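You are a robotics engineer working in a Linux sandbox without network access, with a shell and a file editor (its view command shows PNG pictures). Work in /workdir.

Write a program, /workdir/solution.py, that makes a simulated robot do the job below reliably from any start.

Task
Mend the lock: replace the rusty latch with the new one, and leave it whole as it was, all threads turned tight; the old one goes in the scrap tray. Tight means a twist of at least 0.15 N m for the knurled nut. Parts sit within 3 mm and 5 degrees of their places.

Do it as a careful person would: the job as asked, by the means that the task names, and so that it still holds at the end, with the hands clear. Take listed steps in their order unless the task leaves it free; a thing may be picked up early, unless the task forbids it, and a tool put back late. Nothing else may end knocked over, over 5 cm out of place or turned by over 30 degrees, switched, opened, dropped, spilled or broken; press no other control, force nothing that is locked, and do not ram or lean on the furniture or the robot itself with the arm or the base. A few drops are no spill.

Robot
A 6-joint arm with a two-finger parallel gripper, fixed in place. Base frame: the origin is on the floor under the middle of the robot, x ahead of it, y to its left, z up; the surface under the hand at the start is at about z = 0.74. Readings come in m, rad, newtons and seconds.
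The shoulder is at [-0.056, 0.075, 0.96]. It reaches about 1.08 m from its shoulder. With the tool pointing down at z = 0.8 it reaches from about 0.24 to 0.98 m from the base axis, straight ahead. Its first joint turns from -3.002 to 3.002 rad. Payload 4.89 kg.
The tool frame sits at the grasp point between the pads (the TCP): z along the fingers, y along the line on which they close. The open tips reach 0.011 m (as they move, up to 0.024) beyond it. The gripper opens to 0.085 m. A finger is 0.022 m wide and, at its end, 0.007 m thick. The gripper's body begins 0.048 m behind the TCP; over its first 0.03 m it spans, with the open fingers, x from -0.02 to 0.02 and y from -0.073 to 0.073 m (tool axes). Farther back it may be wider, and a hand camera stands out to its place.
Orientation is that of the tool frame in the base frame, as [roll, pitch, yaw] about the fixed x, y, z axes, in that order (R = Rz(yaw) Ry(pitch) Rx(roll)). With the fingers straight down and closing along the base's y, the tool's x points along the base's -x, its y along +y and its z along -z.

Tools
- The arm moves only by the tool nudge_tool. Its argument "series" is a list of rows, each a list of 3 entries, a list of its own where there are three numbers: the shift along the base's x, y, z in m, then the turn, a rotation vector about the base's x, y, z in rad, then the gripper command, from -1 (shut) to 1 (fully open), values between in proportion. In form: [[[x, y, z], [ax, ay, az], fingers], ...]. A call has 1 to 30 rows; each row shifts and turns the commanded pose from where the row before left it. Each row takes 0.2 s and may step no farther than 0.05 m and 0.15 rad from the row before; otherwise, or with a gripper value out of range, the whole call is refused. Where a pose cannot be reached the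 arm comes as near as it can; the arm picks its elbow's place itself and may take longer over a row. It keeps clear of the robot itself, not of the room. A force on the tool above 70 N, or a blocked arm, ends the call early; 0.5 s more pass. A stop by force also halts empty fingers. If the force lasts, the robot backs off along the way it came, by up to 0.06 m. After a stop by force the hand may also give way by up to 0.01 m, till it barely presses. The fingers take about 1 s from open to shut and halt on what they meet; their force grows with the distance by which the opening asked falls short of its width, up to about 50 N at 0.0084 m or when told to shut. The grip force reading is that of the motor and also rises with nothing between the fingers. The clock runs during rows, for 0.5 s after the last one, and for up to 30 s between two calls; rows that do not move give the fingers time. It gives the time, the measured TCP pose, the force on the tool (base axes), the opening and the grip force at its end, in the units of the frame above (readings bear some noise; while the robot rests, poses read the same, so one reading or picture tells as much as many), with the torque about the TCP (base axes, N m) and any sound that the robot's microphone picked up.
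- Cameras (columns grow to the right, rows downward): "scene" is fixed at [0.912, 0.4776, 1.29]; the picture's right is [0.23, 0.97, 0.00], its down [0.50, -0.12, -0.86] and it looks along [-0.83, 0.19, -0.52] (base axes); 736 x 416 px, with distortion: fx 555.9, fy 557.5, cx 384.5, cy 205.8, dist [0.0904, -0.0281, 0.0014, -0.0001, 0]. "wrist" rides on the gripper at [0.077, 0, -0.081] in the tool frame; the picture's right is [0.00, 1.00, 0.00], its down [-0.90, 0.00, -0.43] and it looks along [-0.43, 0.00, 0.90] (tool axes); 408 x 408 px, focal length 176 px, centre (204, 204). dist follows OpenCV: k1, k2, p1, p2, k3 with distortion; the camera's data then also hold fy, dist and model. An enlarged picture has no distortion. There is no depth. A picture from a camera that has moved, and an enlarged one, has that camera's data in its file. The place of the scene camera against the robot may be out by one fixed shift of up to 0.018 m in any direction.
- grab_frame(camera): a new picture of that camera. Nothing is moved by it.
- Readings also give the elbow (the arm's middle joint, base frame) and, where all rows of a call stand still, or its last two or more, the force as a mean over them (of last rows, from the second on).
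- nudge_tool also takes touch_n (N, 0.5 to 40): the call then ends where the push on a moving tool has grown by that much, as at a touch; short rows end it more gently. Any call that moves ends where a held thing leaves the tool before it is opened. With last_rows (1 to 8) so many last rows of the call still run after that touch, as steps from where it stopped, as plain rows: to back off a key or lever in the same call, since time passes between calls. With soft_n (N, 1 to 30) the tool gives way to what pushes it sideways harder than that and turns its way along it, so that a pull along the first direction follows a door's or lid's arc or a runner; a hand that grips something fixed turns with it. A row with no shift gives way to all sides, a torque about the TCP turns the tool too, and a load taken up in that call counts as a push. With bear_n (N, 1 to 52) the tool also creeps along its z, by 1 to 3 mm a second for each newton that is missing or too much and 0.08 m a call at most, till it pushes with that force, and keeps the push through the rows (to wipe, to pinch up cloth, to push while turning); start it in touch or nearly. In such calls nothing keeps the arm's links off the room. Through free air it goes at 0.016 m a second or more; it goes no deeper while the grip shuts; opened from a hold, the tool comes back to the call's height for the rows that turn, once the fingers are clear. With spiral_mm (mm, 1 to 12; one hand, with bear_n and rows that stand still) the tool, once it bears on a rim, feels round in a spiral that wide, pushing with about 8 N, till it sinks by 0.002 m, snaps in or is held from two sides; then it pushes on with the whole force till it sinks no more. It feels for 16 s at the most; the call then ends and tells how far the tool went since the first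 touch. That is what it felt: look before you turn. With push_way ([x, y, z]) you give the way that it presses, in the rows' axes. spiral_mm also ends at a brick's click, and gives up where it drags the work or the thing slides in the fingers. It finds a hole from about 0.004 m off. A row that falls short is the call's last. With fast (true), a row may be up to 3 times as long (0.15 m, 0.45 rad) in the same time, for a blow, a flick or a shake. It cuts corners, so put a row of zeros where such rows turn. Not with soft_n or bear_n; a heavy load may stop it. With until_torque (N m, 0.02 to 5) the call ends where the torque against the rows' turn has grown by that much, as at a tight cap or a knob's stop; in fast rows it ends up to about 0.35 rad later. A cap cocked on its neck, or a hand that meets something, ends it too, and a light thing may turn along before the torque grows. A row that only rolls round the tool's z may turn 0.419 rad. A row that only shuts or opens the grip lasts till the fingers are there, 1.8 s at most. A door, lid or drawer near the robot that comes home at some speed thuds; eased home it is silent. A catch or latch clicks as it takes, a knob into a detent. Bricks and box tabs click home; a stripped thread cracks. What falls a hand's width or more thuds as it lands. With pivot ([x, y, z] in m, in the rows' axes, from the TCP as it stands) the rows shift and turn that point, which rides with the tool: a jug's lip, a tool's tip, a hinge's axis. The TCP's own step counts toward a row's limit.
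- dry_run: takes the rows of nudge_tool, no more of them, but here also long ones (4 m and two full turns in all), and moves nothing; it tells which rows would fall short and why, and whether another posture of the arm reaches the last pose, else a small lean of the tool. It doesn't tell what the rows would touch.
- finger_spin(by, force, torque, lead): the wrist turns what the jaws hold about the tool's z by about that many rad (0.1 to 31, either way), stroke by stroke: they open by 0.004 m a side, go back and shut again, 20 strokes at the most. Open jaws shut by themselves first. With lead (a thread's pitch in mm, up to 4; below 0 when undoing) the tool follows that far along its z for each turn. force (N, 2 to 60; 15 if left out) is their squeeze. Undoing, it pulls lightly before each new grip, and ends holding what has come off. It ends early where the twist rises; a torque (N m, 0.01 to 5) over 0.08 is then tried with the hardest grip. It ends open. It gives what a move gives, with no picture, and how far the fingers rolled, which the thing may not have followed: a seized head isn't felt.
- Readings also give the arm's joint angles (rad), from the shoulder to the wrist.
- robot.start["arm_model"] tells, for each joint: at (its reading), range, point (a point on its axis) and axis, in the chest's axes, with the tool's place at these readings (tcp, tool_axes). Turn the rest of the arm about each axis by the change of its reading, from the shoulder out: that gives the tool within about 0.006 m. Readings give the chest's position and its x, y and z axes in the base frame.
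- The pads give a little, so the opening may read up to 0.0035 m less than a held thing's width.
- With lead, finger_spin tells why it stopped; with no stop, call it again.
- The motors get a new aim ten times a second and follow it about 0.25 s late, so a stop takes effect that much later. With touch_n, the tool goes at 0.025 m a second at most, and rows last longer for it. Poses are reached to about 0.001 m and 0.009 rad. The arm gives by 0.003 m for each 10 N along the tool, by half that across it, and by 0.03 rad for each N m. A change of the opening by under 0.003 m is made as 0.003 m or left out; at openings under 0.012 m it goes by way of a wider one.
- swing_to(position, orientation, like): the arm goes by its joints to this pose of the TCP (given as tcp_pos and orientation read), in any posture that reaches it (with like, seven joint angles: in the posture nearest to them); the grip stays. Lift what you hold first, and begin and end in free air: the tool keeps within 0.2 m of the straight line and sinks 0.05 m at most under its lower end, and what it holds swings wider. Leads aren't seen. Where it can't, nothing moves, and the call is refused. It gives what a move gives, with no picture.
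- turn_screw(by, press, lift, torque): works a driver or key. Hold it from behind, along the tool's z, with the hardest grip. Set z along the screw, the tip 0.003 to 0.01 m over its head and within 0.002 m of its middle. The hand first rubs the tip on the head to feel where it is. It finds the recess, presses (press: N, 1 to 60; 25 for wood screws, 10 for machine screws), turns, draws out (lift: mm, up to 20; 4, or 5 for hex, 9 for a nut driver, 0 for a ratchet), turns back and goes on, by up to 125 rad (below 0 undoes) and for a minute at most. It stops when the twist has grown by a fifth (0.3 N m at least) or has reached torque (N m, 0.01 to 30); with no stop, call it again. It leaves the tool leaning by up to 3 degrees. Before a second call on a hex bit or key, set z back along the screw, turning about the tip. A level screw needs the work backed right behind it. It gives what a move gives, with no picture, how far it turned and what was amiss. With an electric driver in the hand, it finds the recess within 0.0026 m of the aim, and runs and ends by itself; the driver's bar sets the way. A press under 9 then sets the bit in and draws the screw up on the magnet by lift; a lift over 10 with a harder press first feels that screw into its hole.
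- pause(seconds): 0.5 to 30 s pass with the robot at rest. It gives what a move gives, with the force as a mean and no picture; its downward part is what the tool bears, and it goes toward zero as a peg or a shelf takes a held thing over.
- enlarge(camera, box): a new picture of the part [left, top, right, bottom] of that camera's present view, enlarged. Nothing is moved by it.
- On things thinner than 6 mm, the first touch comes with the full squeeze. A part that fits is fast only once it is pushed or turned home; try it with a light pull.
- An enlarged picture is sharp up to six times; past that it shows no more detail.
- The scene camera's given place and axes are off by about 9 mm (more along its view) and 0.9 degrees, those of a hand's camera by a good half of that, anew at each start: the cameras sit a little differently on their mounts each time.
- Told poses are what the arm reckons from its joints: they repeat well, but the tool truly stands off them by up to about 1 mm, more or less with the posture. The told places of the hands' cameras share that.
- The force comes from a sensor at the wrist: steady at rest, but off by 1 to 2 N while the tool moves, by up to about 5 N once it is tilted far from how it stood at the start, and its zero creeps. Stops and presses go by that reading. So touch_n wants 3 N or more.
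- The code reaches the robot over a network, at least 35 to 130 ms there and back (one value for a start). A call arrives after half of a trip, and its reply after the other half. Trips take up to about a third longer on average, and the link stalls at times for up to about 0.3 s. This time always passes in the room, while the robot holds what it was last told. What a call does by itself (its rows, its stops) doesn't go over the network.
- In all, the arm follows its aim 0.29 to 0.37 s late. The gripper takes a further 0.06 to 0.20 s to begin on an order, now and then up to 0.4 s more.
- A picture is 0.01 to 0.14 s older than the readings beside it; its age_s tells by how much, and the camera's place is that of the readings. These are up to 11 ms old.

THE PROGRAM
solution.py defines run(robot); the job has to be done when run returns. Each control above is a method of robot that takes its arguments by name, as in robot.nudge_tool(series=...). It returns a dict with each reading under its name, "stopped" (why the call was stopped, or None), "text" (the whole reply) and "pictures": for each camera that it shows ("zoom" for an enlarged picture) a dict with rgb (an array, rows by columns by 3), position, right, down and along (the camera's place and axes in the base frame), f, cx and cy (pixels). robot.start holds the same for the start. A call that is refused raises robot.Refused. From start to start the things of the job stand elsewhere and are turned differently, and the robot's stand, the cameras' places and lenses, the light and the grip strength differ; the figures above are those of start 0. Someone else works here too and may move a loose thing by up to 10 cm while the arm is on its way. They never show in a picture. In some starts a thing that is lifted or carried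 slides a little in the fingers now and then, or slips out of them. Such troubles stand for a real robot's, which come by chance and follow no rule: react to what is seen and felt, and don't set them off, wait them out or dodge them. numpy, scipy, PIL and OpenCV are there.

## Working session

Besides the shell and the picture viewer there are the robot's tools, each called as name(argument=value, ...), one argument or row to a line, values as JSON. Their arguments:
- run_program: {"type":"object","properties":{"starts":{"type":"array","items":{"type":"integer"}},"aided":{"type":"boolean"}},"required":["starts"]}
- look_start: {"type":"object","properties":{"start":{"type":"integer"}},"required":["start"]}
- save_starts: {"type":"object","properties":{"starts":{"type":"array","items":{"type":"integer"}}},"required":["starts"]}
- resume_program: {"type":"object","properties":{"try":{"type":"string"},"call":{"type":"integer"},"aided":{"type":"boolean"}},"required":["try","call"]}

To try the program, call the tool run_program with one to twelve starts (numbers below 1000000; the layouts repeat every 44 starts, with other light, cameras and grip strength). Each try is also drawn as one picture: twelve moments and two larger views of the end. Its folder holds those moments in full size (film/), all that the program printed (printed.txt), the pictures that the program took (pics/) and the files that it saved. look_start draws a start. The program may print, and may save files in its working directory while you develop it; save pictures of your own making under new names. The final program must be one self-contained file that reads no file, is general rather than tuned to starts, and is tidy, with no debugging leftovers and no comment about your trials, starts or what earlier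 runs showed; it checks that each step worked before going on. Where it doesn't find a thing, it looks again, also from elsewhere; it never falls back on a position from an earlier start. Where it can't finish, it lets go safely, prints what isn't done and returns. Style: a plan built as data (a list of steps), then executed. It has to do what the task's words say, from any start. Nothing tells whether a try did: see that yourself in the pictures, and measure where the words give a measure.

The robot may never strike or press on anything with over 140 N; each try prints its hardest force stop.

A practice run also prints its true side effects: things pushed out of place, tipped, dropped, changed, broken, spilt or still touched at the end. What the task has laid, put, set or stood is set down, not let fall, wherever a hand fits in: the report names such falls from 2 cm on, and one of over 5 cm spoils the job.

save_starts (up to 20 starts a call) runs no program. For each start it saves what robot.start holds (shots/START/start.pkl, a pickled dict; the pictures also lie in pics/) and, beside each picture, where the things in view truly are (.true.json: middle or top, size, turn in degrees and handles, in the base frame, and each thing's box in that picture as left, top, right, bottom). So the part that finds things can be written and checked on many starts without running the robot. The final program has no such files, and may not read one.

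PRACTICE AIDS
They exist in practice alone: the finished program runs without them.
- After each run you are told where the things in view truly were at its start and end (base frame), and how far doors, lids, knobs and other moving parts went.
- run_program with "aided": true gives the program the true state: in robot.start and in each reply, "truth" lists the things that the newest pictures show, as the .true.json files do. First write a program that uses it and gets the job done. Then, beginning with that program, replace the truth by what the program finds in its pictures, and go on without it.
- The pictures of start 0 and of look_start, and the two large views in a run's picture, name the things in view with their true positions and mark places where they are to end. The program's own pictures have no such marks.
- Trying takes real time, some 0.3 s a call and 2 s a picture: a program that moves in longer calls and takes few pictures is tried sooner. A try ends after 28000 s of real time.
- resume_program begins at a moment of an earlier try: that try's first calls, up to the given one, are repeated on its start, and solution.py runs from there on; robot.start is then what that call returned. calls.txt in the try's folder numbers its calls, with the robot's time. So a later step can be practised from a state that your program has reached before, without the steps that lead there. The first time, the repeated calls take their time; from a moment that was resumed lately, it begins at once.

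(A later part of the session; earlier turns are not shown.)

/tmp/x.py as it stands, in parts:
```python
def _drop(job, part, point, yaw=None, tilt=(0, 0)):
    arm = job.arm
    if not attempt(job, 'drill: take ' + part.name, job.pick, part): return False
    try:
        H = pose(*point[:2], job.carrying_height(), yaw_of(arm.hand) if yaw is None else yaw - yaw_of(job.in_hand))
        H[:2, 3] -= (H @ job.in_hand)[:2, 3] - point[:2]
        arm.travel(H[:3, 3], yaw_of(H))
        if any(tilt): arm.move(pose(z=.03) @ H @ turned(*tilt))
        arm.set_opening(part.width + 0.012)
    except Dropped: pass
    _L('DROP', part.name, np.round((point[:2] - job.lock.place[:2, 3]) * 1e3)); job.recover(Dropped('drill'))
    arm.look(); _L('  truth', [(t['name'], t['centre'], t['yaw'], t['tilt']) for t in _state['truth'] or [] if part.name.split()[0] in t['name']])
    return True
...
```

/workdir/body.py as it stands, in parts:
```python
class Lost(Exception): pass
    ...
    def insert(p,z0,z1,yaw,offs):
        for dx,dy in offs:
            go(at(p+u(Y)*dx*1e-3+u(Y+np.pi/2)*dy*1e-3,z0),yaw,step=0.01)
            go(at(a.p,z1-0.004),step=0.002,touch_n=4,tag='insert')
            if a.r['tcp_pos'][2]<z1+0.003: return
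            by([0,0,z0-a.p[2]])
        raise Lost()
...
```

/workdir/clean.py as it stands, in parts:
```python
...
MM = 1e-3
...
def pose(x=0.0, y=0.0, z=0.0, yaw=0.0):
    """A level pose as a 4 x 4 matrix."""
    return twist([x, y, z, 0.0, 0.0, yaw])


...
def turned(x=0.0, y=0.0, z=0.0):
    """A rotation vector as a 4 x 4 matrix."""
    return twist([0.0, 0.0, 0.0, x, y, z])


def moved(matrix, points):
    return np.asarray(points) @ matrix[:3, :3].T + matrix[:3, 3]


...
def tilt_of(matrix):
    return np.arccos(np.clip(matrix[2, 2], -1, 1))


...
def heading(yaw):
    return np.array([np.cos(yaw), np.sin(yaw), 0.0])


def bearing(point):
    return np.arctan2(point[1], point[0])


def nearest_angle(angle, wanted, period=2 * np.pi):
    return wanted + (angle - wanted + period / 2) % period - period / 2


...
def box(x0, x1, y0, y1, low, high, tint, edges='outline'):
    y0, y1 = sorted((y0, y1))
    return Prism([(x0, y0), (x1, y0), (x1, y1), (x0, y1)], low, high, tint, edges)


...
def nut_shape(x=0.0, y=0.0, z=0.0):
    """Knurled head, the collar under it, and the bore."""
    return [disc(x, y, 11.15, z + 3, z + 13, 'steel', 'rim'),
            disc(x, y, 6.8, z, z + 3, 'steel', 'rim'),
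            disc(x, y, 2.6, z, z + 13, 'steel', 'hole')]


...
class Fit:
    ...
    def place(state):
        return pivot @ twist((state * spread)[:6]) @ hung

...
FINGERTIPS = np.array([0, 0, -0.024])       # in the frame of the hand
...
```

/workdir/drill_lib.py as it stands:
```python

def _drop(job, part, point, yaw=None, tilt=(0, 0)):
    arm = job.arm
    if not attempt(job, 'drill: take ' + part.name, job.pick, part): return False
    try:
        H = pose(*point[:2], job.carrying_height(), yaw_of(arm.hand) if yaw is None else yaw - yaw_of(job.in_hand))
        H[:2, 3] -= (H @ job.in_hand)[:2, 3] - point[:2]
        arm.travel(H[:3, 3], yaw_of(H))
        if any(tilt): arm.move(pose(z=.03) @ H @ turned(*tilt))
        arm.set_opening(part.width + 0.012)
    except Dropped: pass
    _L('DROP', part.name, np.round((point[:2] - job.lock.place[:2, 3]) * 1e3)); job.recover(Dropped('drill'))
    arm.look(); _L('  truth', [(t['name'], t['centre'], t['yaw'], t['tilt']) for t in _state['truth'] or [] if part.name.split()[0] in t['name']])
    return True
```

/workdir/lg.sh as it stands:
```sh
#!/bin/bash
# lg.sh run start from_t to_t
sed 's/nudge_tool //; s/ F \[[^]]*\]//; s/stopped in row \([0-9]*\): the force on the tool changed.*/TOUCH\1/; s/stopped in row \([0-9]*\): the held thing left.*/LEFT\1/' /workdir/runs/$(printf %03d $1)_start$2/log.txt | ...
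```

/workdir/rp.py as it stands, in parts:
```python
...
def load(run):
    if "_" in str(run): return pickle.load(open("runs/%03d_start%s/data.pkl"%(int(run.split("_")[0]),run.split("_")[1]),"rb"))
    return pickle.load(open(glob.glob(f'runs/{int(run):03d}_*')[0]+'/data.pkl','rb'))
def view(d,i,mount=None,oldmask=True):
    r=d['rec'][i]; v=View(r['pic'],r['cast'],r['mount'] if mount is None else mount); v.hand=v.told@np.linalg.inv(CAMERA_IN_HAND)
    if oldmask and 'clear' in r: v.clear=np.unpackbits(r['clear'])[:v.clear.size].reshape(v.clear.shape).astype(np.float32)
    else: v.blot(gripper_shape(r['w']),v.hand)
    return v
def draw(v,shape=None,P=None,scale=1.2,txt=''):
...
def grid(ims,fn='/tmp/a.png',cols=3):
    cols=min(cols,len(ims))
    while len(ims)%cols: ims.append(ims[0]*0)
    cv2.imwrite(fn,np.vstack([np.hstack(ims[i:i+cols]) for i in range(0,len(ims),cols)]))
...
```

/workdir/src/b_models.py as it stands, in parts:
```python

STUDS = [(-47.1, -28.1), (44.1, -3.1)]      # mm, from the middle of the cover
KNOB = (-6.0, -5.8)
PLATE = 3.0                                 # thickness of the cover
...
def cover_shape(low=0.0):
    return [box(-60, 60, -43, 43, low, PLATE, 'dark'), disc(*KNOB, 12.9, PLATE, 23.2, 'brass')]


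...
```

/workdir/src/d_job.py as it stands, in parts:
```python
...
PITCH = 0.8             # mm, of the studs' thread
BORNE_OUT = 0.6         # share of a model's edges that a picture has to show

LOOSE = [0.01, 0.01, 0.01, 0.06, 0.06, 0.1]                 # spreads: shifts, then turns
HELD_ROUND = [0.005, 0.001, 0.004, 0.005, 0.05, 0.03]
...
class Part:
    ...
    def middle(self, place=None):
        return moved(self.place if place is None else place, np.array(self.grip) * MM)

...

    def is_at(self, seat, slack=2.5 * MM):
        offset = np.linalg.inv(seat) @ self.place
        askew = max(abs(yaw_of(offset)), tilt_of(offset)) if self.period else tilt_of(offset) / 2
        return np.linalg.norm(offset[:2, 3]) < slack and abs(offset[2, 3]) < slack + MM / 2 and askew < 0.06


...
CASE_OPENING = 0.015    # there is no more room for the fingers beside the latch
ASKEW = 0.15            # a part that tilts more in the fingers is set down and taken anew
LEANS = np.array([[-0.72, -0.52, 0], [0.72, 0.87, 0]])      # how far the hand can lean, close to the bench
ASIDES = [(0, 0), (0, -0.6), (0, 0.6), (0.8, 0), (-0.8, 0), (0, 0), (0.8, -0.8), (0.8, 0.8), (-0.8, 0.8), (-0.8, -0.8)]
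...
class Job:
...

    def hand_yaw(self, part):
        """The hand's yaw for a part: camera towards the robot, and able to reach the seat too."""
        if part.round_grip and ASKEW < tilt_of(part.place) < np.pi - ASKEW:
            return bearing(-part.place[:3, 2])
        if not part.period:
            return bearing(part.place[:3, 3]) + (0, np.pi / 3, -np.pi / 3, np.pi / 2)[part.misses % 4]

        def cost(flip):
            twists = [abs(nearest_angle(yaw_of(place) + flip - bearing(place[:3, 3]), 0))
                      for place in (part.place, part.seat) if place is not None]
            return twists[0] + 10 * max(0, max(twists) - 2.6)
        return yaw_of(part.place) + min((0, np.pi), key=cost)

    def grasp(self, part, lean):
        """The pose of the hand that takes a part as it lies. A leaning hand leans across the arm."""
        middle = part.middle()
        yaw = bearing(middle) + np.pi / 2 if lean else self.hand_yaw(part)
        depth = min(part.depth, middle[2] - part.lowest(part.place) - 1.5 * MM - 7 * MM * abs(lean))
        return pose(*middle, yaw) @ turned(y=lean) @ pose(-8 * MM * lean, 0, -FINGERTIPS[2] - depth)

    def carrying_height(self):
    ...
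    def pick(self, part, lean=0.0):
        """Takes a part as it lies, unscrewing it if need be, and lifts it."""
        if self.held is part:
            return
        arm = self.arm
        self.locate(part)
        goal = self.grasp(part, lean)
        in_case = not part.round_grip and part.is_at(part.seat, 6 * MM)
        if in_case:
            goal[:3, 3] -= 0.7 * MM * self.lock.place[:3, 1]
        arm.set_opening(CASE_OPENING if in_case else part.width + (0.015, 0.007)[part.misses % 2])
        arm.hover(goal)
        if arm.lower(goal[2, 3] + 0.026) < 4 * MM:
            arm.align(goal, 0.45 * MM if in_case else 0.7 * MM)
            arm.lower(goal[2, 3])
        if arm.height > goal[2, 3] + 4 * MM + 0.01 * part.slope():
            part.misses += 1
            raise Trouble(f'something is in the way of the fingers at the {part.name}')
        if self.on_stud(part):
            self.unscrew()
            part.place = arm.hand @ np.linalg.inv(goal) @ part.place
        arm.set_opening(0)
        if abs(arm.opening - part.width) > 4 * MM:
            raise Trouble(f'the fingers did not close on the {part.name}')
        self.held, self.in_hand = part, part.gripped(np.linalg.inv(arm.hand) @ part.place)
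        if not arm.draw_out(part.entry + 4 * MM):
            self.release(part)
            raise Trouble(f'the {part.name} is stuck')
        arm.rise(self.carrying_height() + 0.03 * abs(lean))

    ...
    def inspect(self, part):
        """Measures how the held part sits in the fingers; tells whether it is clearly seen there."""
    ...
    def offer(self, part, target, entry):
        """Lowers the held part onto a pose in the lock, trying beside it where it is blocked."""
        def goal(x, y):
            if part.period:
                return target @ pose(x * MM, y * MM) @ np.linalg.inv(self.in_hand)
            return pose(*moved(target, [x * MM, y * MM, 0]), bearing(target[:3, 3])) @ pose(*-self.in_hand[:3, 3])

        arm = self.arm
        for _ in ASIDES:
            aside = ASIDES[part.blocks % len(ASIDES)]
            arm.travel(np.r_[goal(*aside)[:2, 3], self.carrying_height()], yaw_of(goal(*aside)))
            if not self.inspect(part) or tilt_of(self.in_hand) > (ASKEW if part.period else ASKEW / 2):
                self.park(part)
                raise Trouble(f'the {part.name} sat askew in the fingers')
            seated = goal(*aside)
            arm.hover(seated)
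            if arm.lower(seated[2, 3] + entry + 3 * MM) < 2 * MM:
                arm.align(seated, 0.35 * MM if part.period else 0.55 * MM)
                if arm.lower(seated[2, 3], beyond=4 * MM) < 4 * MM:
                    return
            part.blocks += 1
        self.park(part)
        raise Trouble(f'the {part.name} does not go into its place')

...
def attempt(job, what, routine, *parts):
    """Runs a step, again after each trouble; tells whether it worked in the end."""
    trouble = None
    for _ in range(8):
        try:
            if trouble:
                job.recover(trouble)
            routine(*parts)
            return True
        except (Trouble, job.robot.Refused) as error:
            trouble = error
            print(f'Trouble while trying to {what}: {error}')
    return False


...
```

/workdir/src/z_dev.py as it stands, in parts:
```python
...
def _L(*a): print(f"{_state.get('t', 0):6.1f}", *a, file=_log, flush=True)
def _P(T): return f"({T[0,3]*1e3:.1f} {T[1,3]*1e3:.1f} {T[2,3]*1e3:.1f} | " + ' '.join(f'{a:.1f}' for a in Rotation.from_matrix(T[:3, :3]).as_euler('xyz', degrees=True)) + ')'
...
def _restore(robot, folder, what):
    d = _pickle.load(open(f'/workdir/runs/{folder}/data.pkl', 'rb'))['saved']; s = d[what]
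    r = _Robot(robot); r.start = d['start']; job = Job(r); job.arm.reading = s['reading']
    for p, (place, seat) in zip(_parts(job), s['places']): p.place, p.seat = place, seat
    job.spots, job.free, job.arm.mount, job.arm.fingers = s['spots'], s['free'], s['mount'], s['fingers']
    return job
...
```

```bash
cd /workdir; sed -i 's/    for _ in range(8):\n        try/X/' src/d_job.py; python3 - <<'EOF'
p='/workdir/src/d_job.py'; s=open(p).read()
s=s.replace("    trouble = None\n    for _ in range(8):","    trouble = None\n    for _ in range(12):")
open(p,'w').write(s)
EOF
cat > d7.py <<'EOF'
def scenario(robot):
    job = _restore(robot, '029_start57', 'screw the first nut tight'); L = job.lock.place[:3, 3]; nut = job.nuts[0]
    for off in ((-47, -28), (-25, -15), (-43, -33), (-40, -56), (-72, -20), (5, -54), (20, -10), (-47, -26)):
        if not _drop(job, nut, L + np.r_[off, 0] * MM): break
        if not attempt(job, 'take', job.take, nut): break
        _L('TAKEN', _P(job.in_hand))
    attempt(job, 'screw', job.screw_on, nut)
EOF
sed -i "s/if part.name.split()\[0\] in t\['name'\]\]/if part.name.split()[0] in t['name'] and np.linalg.norm(t['centre'][:2] - point[:2]) < .12]/" drill_lib.py
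cat drill_lib.py d7.py > /tmp/x.py; ./mk.sh '' /tmp/x.py
```

```text
(no output)
```

resume_program(
  try="029_start57",
  call=241,
  aided=true,
)

```text
start 57: the program ran to its end; ended at 1905 s after 694 calls; force stops 0; side effects: lock cover is still touched; picture: runs/040_start57/film.png
truly, at the start (base frame, m): new latch middle [0.255, 0.584, 0.748], turned 65.0 degrees; lock cover middle [0.455, 0.7, 0.794], turned 0.0 degrees; knurled nut middle [0.408, 0.672, 0.791], turned 0.0 degrees; knurled nut middle [0.499, 0.697, 0.791], turned 0.0 degrees; rusty latch middle [0.476, 0.719, 0.769], turned 0.0 degrees; scrap tray top [0.268, 0.754, 0.744], turned -171.0 degrees
truly, at the end (base frame, m): new latch middle [0.475, 0.719, 0.769], turned 0.0 degrees; lock cover middle [0.455, 0.7, 0.794], turned 1.0 degrees; knurled nut middle [0.416, 0.645, 0.764], turned -144.0 degrees; knurled nut middle [0.303, 0.483, 0.746], turned -56.0 degrees; rusty latch middle [0.27, 0.755, 0.752], turned 9.0 degrees; scrap tray top [0.268, 0.754, 0.744], turned -171.0 degrees; scrap tray middle [0.268, 0.754, 0.751], turned -171.0 degrees; shank middle [0.653, 0.69, 0.779], turned 0.0 degrees; parts board middle [0.705, 0.74, 0.767], turned 0.0 degrees; leather sole middle [0.705, 0.799, 0.779], turned 0.0 degrees; cork filler middle [0.759, 0.691, 0.762], turned 0.0 degrees; leaflet middle [0.186, 0.972, 0.873], turned -6.0 degrees
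Trouble while trying to take: it left the fingers
Trouble while trying to take: it left the fingers
Trouble while trying to take: something is in the way of the fingers at the nut
Trouble while trying to take: something is in the way of the fingers at the nut
Trouble while trying to take: something is in the way of the fingers at the nut
Trouble while trying to take: something is in the way of the fingers at the nut
Trouble while trying to take: something is in the way of the fingers at the nut
Trouble while trying to take: something is in the way of the fingers at the nut
Trouble while trying to take: something is in the way of the fingers at the nut
Trouble while trying to take: something is in the way of the fingers at the nut
Trouble while trying to take: something is in the way of the fingers at the nut
Trouble while trying to take: something is in the way of the fingers at the nut
Trouble while trying to take: something is in the way of the fingers at the nut
Trouble while trying to take: something is in the way of the fingers at the nut
Trouble while trying to screw: something is in the way of the fingers at the nut
Trouble while trying to screw: something is in the way of the fingers at the nut
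Trouble while trying to screw: something is in the way of the fingers at the nut
Trouble while trying to screw: something is in the way of the fingers at the nut
Trouble while trying to screw: something is in the way of the fingers at the nut
Trouble while trying to screw: something is in the way of the fingers at the nut
Trouble while trying to screw: something is in the way of the fingers at the nut
Trouble while trying to screw: something is in the way of the fingers at the nut
Trouble while trying to screw: something is in the way of the fingers at the nut
Trouble while trying to screw: something is in the way of the fingers at the nut
Trouble while trying to screw: something is in the way of the fingers at the nut
Trouble while trying to screw: something is in the way of the fingers at the nut
```

```bash
cd /workdir; ./lg.sh 40 57 | grep "DROP\|truth\|TROUBLE\|TAKEN\|confirm\|tighten" | grep -v "TROUBLE drill" | sed "s/knurled nut//g" | cut -c1-130 | head -70
```

```text
742.0 DROP nut [-47. -28.]
747.3 truth [('', [0.408, 0.672, 0.796], 134.0, 0)]
759.0 fit#3 confirm nut [9, 10] 0.95 (408.3 671.4 789.8 | -1.3 0.2 -0.0) T[0.408, 0.672, 0.796] 134.0 0
816.2 TAKEN (-0.1 0.0 -26.1 | -0.6 0.4 -58.7)
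818.7 DROP nut [-25. -15.]
824.0 truth [('', [0.407, 0.685, 0.791], -128.0, 180)]
842.7 fit#7 confirm nut [18, 19] 0.84 (406.9 684.4 798.9 | 179.4 0.4 -0.0) T[0.407, 0.685, 0.791] -128.0 180
1018.9 TAKEN (-0.4 -0.0 -26.6 | 0.0 1.6 0.7)
1022.8 DROP nut [-43. -33.]
1028.1 truth []
1040.3 fit#20 confirm nut [47, 48] 0.79 (524.3 535.8 753.3 | -180.0 0.2 -0.0) T[0.523, 0.536, 0.746] 45.0 180
1221.1 TROUBLE it left the fingers
1239.7 fit#33 confirm nut [75, 76] 0.83 (541.8 533.7 750.0 | 89.9 -1.5 -169.9) T[0.54, 0.54, 0.75] 11.0 90
1266.6 TROUBLE it left the fingers
1288.9 fit#37 confirm nut [83, 84] 0.85 (586.4 543.3 749.6 | 90.0 -0.6 -170.3) T[0.584, 0.55, 0.75] -169.0 90
1356.5 fit#42 confirm nut [92, 93] 1.00 (547.6 512.4 739.9 | -1.0 1.6 0.0) T[0.547, 0.513, 0.746] -136.0 0
1381.7 TAKEN (-0.4 -0.0 -26.8 | -0.8 0.9 -43.1)
1385.6 DROP nut [-40. -56.]
1390.9 truth [('', [0.416, 0.645, 0.764], -144.0, 0)]
1405.5 TROUBLE something is in the way of the fingers at the nut
1426.3 TROUBLE something is in the way of the fingers at the nut
1449.5 TROUBLE something is in the way of the fingers at the nut
1473.7 TROUBLE something is in the way of the fingers at the nut
1495.5 TROUBLE something is in the way of the fingers at the nut
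1513.7 TROUBLE something is in the way of the fingers at the nut
1534.2 TROUBLE something is in the way of the fingers at the nut
1557.0 TROUBLE something is in the way of the fingers at the nut
1577.5 TROUBLE something is in the way of the fingers at the nut
1598.1 TROUBLE something is in the way of the fingers at the nut
1621.5 TROUBLE something is in the way of the fingers at the nut
1662.4 TROUBLE something is in the way of the fingers at the nut
1680.6 TROUBLE something is in the way of the fingers at the nut
1702.6 TROUBLE something is in the way of the fingers at the nut
1726.6 TROUBLE something is in the way of the fingers at the nut
1750.3 TROUBLE something is in the way of the fingers at the nut
1769.8 TROUBLE something is in the way of the fingers at the nut
1792.2 TROUBLE something is in the way of the fingers at the nut
1816.1 TROUBLE something is in the way of the fingers at the nut
1838.2 TROUBLE something is in the way of the fingers at the nut
1857.6 TROUBLE something is in the way of the fingers at the nut
1882.5 TROUBLE something is in the way of the fingers at the nut
```

```bash
cd /workdir; ./lg.sh 40 57 1385 1496 | grep -v "align" | cut -c1-130 | awk 'NR<=34'; python3 - <<'EOF'
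import sys; sys.path.insert(0,'/workdir')
from rp import *
d=load('40_57'); ims=[]
fs=[f for f in d['fits'] if abs(f['out'][0][1,3]-.645)<.01 and f['who']=='locate']
for f in fs[:3]:
    v=view(d,f['ids'][-1]); ims.append(draw(v,nut_shape(),f['out'][0],scale=1.2))
grid(ims,cols=3)
EOF
```

```text
1385.6 DROP nut [-40. -56.]
1385.6 TROUBLE drill
1388.2 360 pause [416. 645. 837.9] w 0.0328 
1390.9 truth [('knurled nut', [0.416, 0.645, 0.764], -144.0, 0)]
1390.9 STEP take call 363 cpu 23
1395.6 fit#45 locate nut [100, 101] 0.90 (416.0 645.0 757.4 | 0.1 0.3 0.1) T[0.416, 0.645, 0.764] -144.0 0
1403.0 371 [416.2 644.7 809.4] w 0.0361 
1405.5 375 [415.6 646.1 808.1] w 0.0361 TOUCH3
1405.5 TROUBLE something is in the way of the fingers at the nut
1415.4 fit#46 locate nut [104, 105] 0.98 (415.9 644.5 758.5 | 0.6 0.7 0.1) T[0.416, 0.645, 0.764] -144.0 0
1422.5 385 [416.3 644.6 811.1] w 0.028 
1425.2 389 [415.3 644.3 809. ] w 0.028 TOUCH3
1426.3 390 [415.3 644.3 809. ] w 0.028 TOUCH3
1426.3 TROUBLE something is in the way of the fingers at the nut
1439.0 fit#47 locate nut [108, 109] 0.89 (416.2 644.7 757.5 | 0.3 0.4 0.1) T[0.416, 0.645, 0.764] -144.0 0
1445.8 400 [417. 644.7 812.1] w 0.0361 
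1448.4 404 [415.8 644.3 808.4] w 0.0361 TOUCH3
1449.5 405 [415.9 644.7 808.3] w 0.0361 TOUCH3
1449.5 TROUBLE something is in the way of the fingers at the nut
1464.3 fit#48 locate nut [112, 113] 0.97 (416.1 644.5 758.2 | 0.4 0.2 0.1) T[0.416, 0.645, 0.764] -144.0 0
1471.1 416 [416.5 644.1 810.4] w 0.028 
1473.7 420 [415.9 644.6 809. ] w 0.028 TOUCH3
1473.7 TROUBLE something is in the way of the fingers at the nut
1484.7 fit#49 locate nut [116, 117] 0.86 (415.9 644.8 757.8 | -0.0 0.6 0.1) T[0.416, 0.645, 0.764] -144.0 0
1491.7 430 [415.9 644.1 810.7] w 0.0361 
1494.4 434 [416.3 645.1 808.2] w 0.0361 TOUCH3
1495.5 435 [416.3 645.1 808.3] w 0.0361 TOUCH2
1495.5 TROUBLE something is in the way of the fingers at the nut
```

View /tmp/a.png

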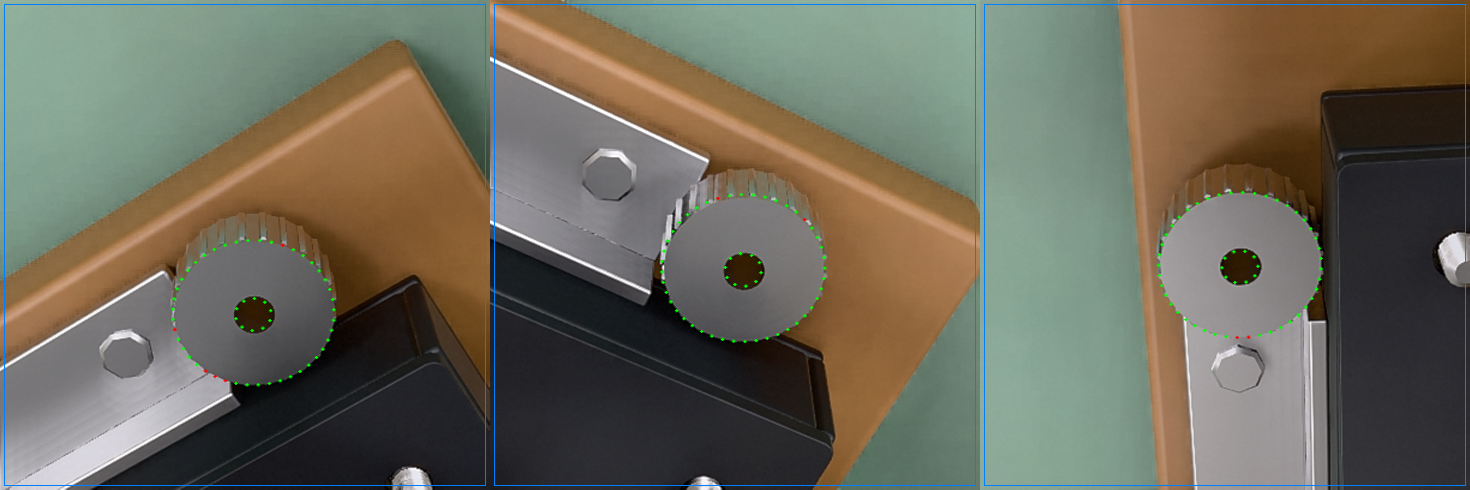

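```bash
cd /workdir; grep -h "inspect nut" runs/029_*/log.txt runs/040*/log.txt | sed 's/.*hand (//' | awk '{x=$1<0?-$1:$1; print x}' | sort -n | tail -6 | tr '\n' ' '; python3 - <<'EOF'
p='/workdir/src/d_job.py'; s=open(p).read()
old=s[s.index("    def hand_yaw(self, part):"):s.index("        def cost(flip):")]
new='''    def off_case(self, part):
        """The direction straight out from the case's wall to a nut that has fallen beside it; else zero."""
        local = moved(np.linalg.inv(self.lock.place), part.middle())
        gaps = np.abs(local[:2]) - np.array(COVER) * MM
        axis = np.argmax(gaps)
        return self.lock.place[:3, axis] * np.sign(local[axis]) * (part in self.nuts and 0 < gaps[axis] < 0.055)

    def hand_yaw(self, part):
        """The hand's yaw for a part: camera towards the robot, and able to reach the seat too."""
        facing, out = bearing(part.place[:3, 3]), self.off_case(part)
        tipped = part.round_grip and ASKEW < tilt_of(part.place) < np.pi - ASKEW
        if out.any() and part.misses % 2 == tipped:     # the fingers close along the wall
            return nearest_angle(bearing(out), facing, np.pi)
        if tipped:
            return bearing(-part.place[:3, 2])
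        if not part.period:
            return facing + (0, np.pi / 3, -np.pi / 3, np.pi / 2)[part.misses % 4]

'''
s=s.replace(old,new)
s=s.replace('''        return pose(*middle, yaw) @ turned(y=lean) @ pose(-8 * MM * lean, 0, -FINGERTIPS[2] - depth)
''','''        ahead = 4 * MM * heading(yaw) @ self.off_case(part) - 8 * MM * lean
        return pose(*middle, yaw) @ turned(y=lean) @ pose(ahead, 0, -FINGERTIPS[2] - depth)
''')
s=s.replace('''        if abs(arm.opening - part.width) > 4 * MM:
            raise''','''        if abs(arm.opening - part.width) > 4 * MM:
            part.misses += 1
            raise''')
s=s.replace('''            if not self.inspect(part) or tilt_of(self.in_hand) > (ASKEW if part.period else ASKEW / 2):
''','''            if not self.inspect(part) or not part.sits_well(self.in_hand):
''')
s=s.replace('''    def is_at(self, seat''','''    def sits_well(self, in_hand):
        """Whether it is level in the fingers and, if it is to be spun, on their axis."""
        if self.period:
            return tilt_of(in_hand) < ASKEW
        return tilt_of(in_hand) < ASKEW / 2 and abs(in_hand[0, 3]) < 2.2 * MM

    def is_at(self, seat''')
s=s.replace("ASKEW = 0.15            # a part that tilts more in the fingers is set down and taken anew\n","")
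s=s.replace("has to show\n","has to show\nASKEW = 0.15            # a part that tilts more in the fingers is set down and taken anew\n")
open(p,'w').write(s)
p='/workdir/src/b_models.py'; s=open(p).read()
s=s.replace("STUDS = [(-47.1, -28.1), (44.1, -3.1)]      # mm, from the middle of the cover\n","COVER = (60.0, 43.0)                        # mm: half its length and width\nSTUDS = [(-47.1, -28.1), (44.1, -3.1)]      # from the middle of the cover\n")
s=s.replace("    return [box(-60, 60, -43, 43, low, PLATE, 'dark'), disc","    x, y = COVER\n    return [box(-x, x, -y, y, low, PLATE, 'dark'), disc")
open(p,'w').write(s)
EOF
cat > d7.py <<'EOF'
def scenario(robot):
    job = _restore(robot, '029_start57', 'screw the first nut tight'); L = job.lock.place[:3, 3]; nut = job.nuts[0]
    for off in ((-40, -56), (-73, -20), (5, -56), (20, -10), (-30, -78), (-95, -10)):
        if not _drop(job, nut, L + np.r_[off, 0] * MM): break
        if not attempt(job, 'take', job.take, nut): break
        _L('TAKEN', _P(job.in_hand))
    attempt(job, 'screw', job.screw_on, nut); attempt(job, 'clear', job.withdraw)
EOF
cat drill_lib.py d7.py > /tmp/x.py; ./mk.sh '' /tmp/x.py
```

```text
1.0 1.3 1.6 7.7 8.1 8.4 
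```

resume_program(
  try="029_start57",
  call=241,
  aided=true,
)

```text
start 57: the program ran to its end; ended at 1553 s after 403 calls; force stops 0; side effects: none; picture: runs/041_start57/film.png
truly, at the start (base frame, m): new latch middle [0.255, 0.584, 0.748], turned 65.0 degrees; lock cover middle [0.455, 0.7, 0.794], turned 0.0 degrees; knurled nut middle [0.408, 0.672, 0.791], turned 0.0 degrees; knurled nut middle [0.499, 0.697, 0.791], turned 0.0 degrees; rusty latch middle [0.476, 0.719, 0.769], turned 0.0 degrees; scrap tray top [0.268, 0.754, 0.744], turned -171.0 degrees
truly, at the end (base frame, m): new latch middle [0.475, 0.719, 0.769], turned 0.0 degrees; lock cover middle [0.455, 0.7, 0.794], turned 0.0 degrees; knurled nut middle [0.408, 0.672, 0.791], turned 45.0 degrees; knurled nut middle [0.303, 0.483, 0.746], turned -56.0 degrees; rusty latch middle [0.269, 0.756, 0.752], turned 10.0 degrees; scrap tray top [0.268, 0.755, 0.744], turned -170.0 degrees; scrap tray middle [0.268, 0.755, 0.751], turned -170.0 degrees; shank middle [0.653, 0.69, 0.779], turned 0.0 degrees; leather sole middle [0.705, 0.799, 0.779], turned 0.0 degrees; leaflet middle [0.186, 0.972, 0.873], turned -6.0 degrees; parts board middle [0.705, 0.74, 0.767], turned 0.0 degrees
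Trouble while trying to take: it left the fingers
Trouble while trying to take: something is in the way of the fingers at the nut
Trouble while trying to take: something is in the way of the fingers at the nut
Trouble while trying to take: something is in the way of the fingers at the nut
Trouble while trying to screw: the nut sat askew in the fingers
```

```bash
cd /workdir; ./lg.sh 41 57 | grep "DROP\|truth\|TROUBLE\|TAKEN\|tighten" | grep -v "TROUBLE drill" | sed "s/knurled nut//g" | cut -c1-110 | head -50
```

```text
740.5 DROP nut [-40. -56.]
745.8 truth []
784.3 TAKEN (0.1 -0.0 -26.7 | -1.0 0.9 -47.3)
788.2 DROP nut [-73. -20.]
793.5 truth [('', [0.382, 0.68, 0.764], 81.0, 0)]
815.3 TAKEN (3.9 -0.0 -26.3 | 0.0 1.4 0.0)
818.2 DROP nut [ 5. -56.]
823.5 truth [('', [0.5, 0.567, 0.75], 146.0, 90)]
921.4 TROUBLE it left the fingers
948.0 TAKEN (-0.6 -0.0 -26.3 | 0.0 0.9 0.8)
951.9 DROP nut [ 20. -10.]
957.2 truth [('', [0.475, 0.69, 0.791], -167.0, 0)]
983.2 TROUBLE something is in the way of the fingers at the nut
1001.2 TROUBLE something is in the way of the fingers at the nut
1028.6 TAKEN (0.7 0.0 -25.7 | 0.1 1.2 4.8)
1031.7 DROP nut [-30. -78.]
1037.0 truth []
1242.8 TAKEN (0.2 -0.0 -25.8 | 1.3 0.7 60.9)
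1247.1 DROP nut [-95. -10.]
1252.6 truth [('', [0.36, 0.69, 0.746], -161.0, 0)]
1267.8 TROUBLE something is in the way of the fingers at the nut
1299.5 TAKEN (-3.7 0.0 -26.2 | -0.7 -0.2 -107.7)
1328.0 TROUBLE the nut sat askew in the fingers
1529.0 tighten 0.37 [0.01, 0.2, 0.19, 0.16, 0.1, 0.07, -0.05, 0.09, 0.23, 0.27, 0.36] grip 41.9
```

```bash
cd /workdir; ls; wc -l src/*.py; cat mk.sh; ./lg.sh 41 57 1300 1553 | cut -c1-170 | head -70
```

```text
aided.py
body.py
cal0.py
clean.py
d1.py
d2.py
d3.py
d4.py
d5.py
d6.py
d7.py
dims.py
dims2.py
drill_fp.py
drill_lib.py
drops.py
dump.py
ev.py
ev2.py
ev3.py
ev4.py
ev5.py
ev6.py
ev7.py
geo.py
ins.py
lg.sh
lib.py
m1.py
mg.py
mk.sh
mont.py
ort.py
pics
reg.py
rp.py
runs
shots
solution.py
src
src_v1
src_v2
src_v3
src_v4
start0
summ.py
summ2.py
t_scene.py
t_scene2.py
t_ways.py
v2.py
vis.py
  150 src/a_geo.py
  282 src/b_models.py
  164 src/c_arm.py
  561 src/d_job.py
   90 src/z_dev.py
 1247 total
#!/bin/bash
cd /workdir; cat src/a_geo.py src/b_models.py src/c_arm.py src/d_job.py > clean.py
if [ "$1" = clean ]; then cp clean.py solution.py; else (cat clean.py src/z_dev.py; echo "STOP_AT = '$1'"; [ -n "$2" ] && cat $2) > solution.py; fi
python3 -m pyflakes clean.py 2>/dev/null; python3 -c "import ast;ast.parse(open('solution.py').read())"
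1304.6 fit#40 inspect nut [93] 0.95 (409.6 672.1 812.4 | -0.4 -0.1 -49.3) hand (-3.3 0.3 -25.8 | -0.6 -0.2 -107.7) T[0.409, 0.672, 0.819] 105.0 0
1306.8 fit#41 inspect nut [94] 0.97 (335.4 602.9 811.8 | -0.5 -0.1 -49.3) hand (-3.2 0.3 -25.9 | -0.7 -0.2 -107.7) T[0.335, 0.603, 0.819] 105.0 0
1314.2 351 [337.2 606.5 765.6] w 0.0216 TOUCH27
1328.0 fit#42 locate nut [95, 96] 1.00 (335.7 603.6 738.6 | 0.7 -0.4 -49.2) T[0.335, 0.604, 0.746] 104.0 0
1328.0 TROUBLE the nut sat askew in the fingers
1332.6 fit#43 locate nut [97, 98] 1.00 (336.6 603.2 741.0 | 2.1 -1.6 -49.2) T[0.335, 0.604, 0.746] 104.0 0
1340.7 367 [336.1 603.5 792.9] w 0.0277 
1340.7 align 1 [-0.0, 0.1, -0.6] [-0.0, 0.1, -0.6]
1343.7 369 [336.1 603.5 768.1] w 0.0277 
1346.4 371 [336.3 603.2 776.5] w 0.0216 
1354.1 fit#44 inspect nut [100] 1.00 (408.8 671.7 811.1 | 0.6 -1.9 -141.0) hand (-0.3 0.4 -27.4 | 0.6 -1.7 159.9) T[0.409, 0.673, 0.817] 13.0 0
1358.0 376 [408.9 671.5 821. ] w 0.0216 
1358.0 align 1 [0.1, 0.3, 3.3] [0.1, 0.3, 3.3]
1359.8 378 [408.2 671.3 818. ] w 0.0216 TOUCH5
1424.4 379 finger_spin [408.1 671.8 817. ] w 0.0325 ['fingers rolled: 18.5']
1487.4 380 finger_spin [408.4 672.1 815.9] w 0.0333 ['fingers rolled: 15.708']
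1512.7 381 finger_spin [408.2 672.2 815.2] w 0.0316 the twist at the wrist rose to the torque asked for ['fingers rolled: 2.234']
1513.8 382 pause [408.2 672.2 815.2] w 0.0316 
1529.0 tighten 0.37 [0.01, 0.2, 0.19, 0.16, 0.1, 0.07, -0.05, 0.09, 0.23, 0.27, 0.36] grip 41.9
1548.1 fit#45 locate nut [102, 103] 0.98 (409.0 671.2 785.6 | -2.0 0.6 92.1) T[0.408, 0.672, 0.791] 45.0 0
1548.1 STEP clear call 402 cpu 26
```

```bash
cd /workdir; cat src/a_geo.py
```

```text
"""Mends a lock: takes it apart, puts the new latch in place of the rusty one and closes it again.

Things are found by fitting simple solid models to the edges in the wrist camera's pictures.
The camera is calibrated on the closed lock first. Lengths are in metres, except in the models.
"""
from dataclasses import dataclass

import cv2
import numpy as np
from scipy.spatial.transform import Rotation

MM = 1e-3
UP = np.array([0.0, 0.0, 1.0])


# ---------------------------------------------------------------- poses

def pose(x=0.0, y=0.0, z=0.0, yaw=0.0):
    """A level pose as a 4 x 4 matrix."""
    return twist([x, y, z, 0.0, 0.0, yaw])


def twist(six):
    """A shift and a rotation vector as a 4 x 4 matrix."""
    matrix = np.eye(4)
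    matrix[:3, :3] = Rotation.from_rotvec(six[3:]).as_matrix()
    matrix[:3, 3] = six[:3]
    return matrix


def turned(x=0.0, y=0.0, z=0.0):
    """A rotation vector as a 4 x 4 matrix."""
    return twist([0.0, 0.0, 0.0, x, y, z])


def moved(matrix, points):
    return np.asarray(points) @ matrix[:3, :3].T + matrix[:3, 3]


def yaw_of(matrix):
    return np.arctan2(matrix[1, 0], matrix[0, 0])


def tilt_of(matrix):
    return np.arccos(np.clip(matrix[2, 2], -1, 1))


def lean_of(matrix):
    """The rotation vector that is left of a pose's attitude once its yaw is taken out."""
    return Rotation.from_matrix((pose(yaw=-yaw_of(matrix)) @ matrix)[:3, :3]).as_rotvec()


def turn_between(start, end):
    """The rotation vector that takes one direction to another."""
    return unit(np.cross(start, end)) * np.arccos(np.clip(start @ end, -1, 1))


def heading(yaw):
    return np.array([np.cos(yaw), np.sin(yaw), 0.0])


def bearing(point):
    return np.arctan2(point[1], point[0])


def nearest_angle(angle, wanted, period=2 * np.pi):
    return wanted + (angle - wanted + period / 2) % period - period / 2


def unit(vectors):
    return vectors / (np.linalg.norm(vectors, axis=-1, keepdims=True) + 1e-12)


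def hand_pose(reading):
    """The TCP with z up and x away from the wrist camera: level when the fingers point down."""
    matrix = np.eye(4)
    matrix[:3, :3] = Rotation.from_euler('xyz', reading['orientation']).as_matrix() * [-1, 1, -1]
    matrix[:3, 3] = reading['tcp_pos']
    return matrix


# ---------------------------------------------------------------- shapes

class Prism:
    """An upright convex prism (corners anticlockwise, in mm) and points along its edges.

    edges tells which of them are looked for in a picture: the 'outline', the 'rim' of the end
    face (and the outline, seen from the side), the rim of a 'hole', or None: it only hides others.
    """

    def __init__(self, corners, low, high, tint, edges='outline'):
        corners, low, high = np.array(corners) * MM, low * MM, high * MM
        self.tint, self.edges = tint, edges
        foot = np.c_[corners, np.full(len(corners), low)]
        head = foot + (high - low) * UP
        sides = unit(np.cross(np.roll(foot, -1, 0) - foot, UP))
        self.corners = np.vstack([foot, head])
        self.normals = np.vstack([sides, UP, -UP])
        self.offsets = np.r_[np.sum(sides * foot, 1), high, -low]
        lines = []
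        for i, side in enumerate(sides):
            j = (i + 1) % len(sides)
            lines += [(head[i], head[j], side, UP), (foot[i], foot[j], side, -UP), (foot[i], head[i], side, sides[i - 1])]
        rows = []
        for a, b, face, other in lines:
            count = max(1, round(np.linalg.norm(b - a) / (1.5 * MM)))
            rows += [(a + (b - a) * (k + 0.5) / count, unit(b - a), face, other) for k in range(count)]
        self.points, self.tangents, self.faces, self.others = np.array(rows).transpose(1, 0, 2)

    def spans(self, point):
        """Whether the point lies straight over, in or under the prism, or nearly."""
        return np.all(self.normals[:-2] @ point < self.offsets[:-2] + MM)

    def entry(self, eye, points):
        """The share of the way from eye to each point at which the prism is met (inf: missed)."""
        slope = (points - eye) @ self.normals.T
        cut = (self.offsets - 0.05 * MM - self.normals @ eye) / np.where(slope == 0, 1e-12, slope)
        first = np.where(slope < 0, cut, 0).max(1)
        last = np.where(slope >= 0, cut, np.inf).min(1)
        return np.where(first < last, first, np.inf)

    def seen_edges(self, eye):
        """Edge points that face the eye, their tangents and the ways out of the prism."""
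        sight = eye - self.points
        side, other = np.sum(sight * self.faces, 1) > 0, np.sum(sight * self.others, 1) > 0
        level, end_on = np.abs(self.others[:, 2]) > 0.5, abs(unit(sight.mean(0))[2]) > 0.68
        keep, hint = side != other, self.faces + self.others
        if self.edges == 'hole':
            keep, hint = level & other & end_on, -self.faces
        elif self.edges == 'rim' and end_on:
            keep, hint = level & other, np.where(keep[:, None], hint, self.faces)
        elif self.edges == 'rim':
            keep, hint = np.where(level, side, keep), np.where((side & other)[:, None], self.others, hint)
        out = unit(np.cross(self.tangents, sight))
        out *= np.sign(np.sum(out * hint, 1, keepdims=True))
        return self.points[keep], self.tangents[keep], out[keep]


def corners_of(shape, place):
    return moved(place, np.vstack([prism.corners for prism in shape]))


def box(x0, x1, y0, y1, low, high, tint, edges='outline'):
    y0, y1 = sorted((y0, y1))
    return Prism([(x0, y0), (x1, y0), (x1, y1), (x0, y1)], low, high, tint, edges)


def disc(x, y, radius, low, high, tint, edges='outline'):
    angles = np.linspace(0, 2 * np.pi, int(4 * radius), endpoint=False)
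    return Prism(np.c_[x + radius * np.cos(angles), y + radius * np.sin(angles)], low, high, tint, edges)
```

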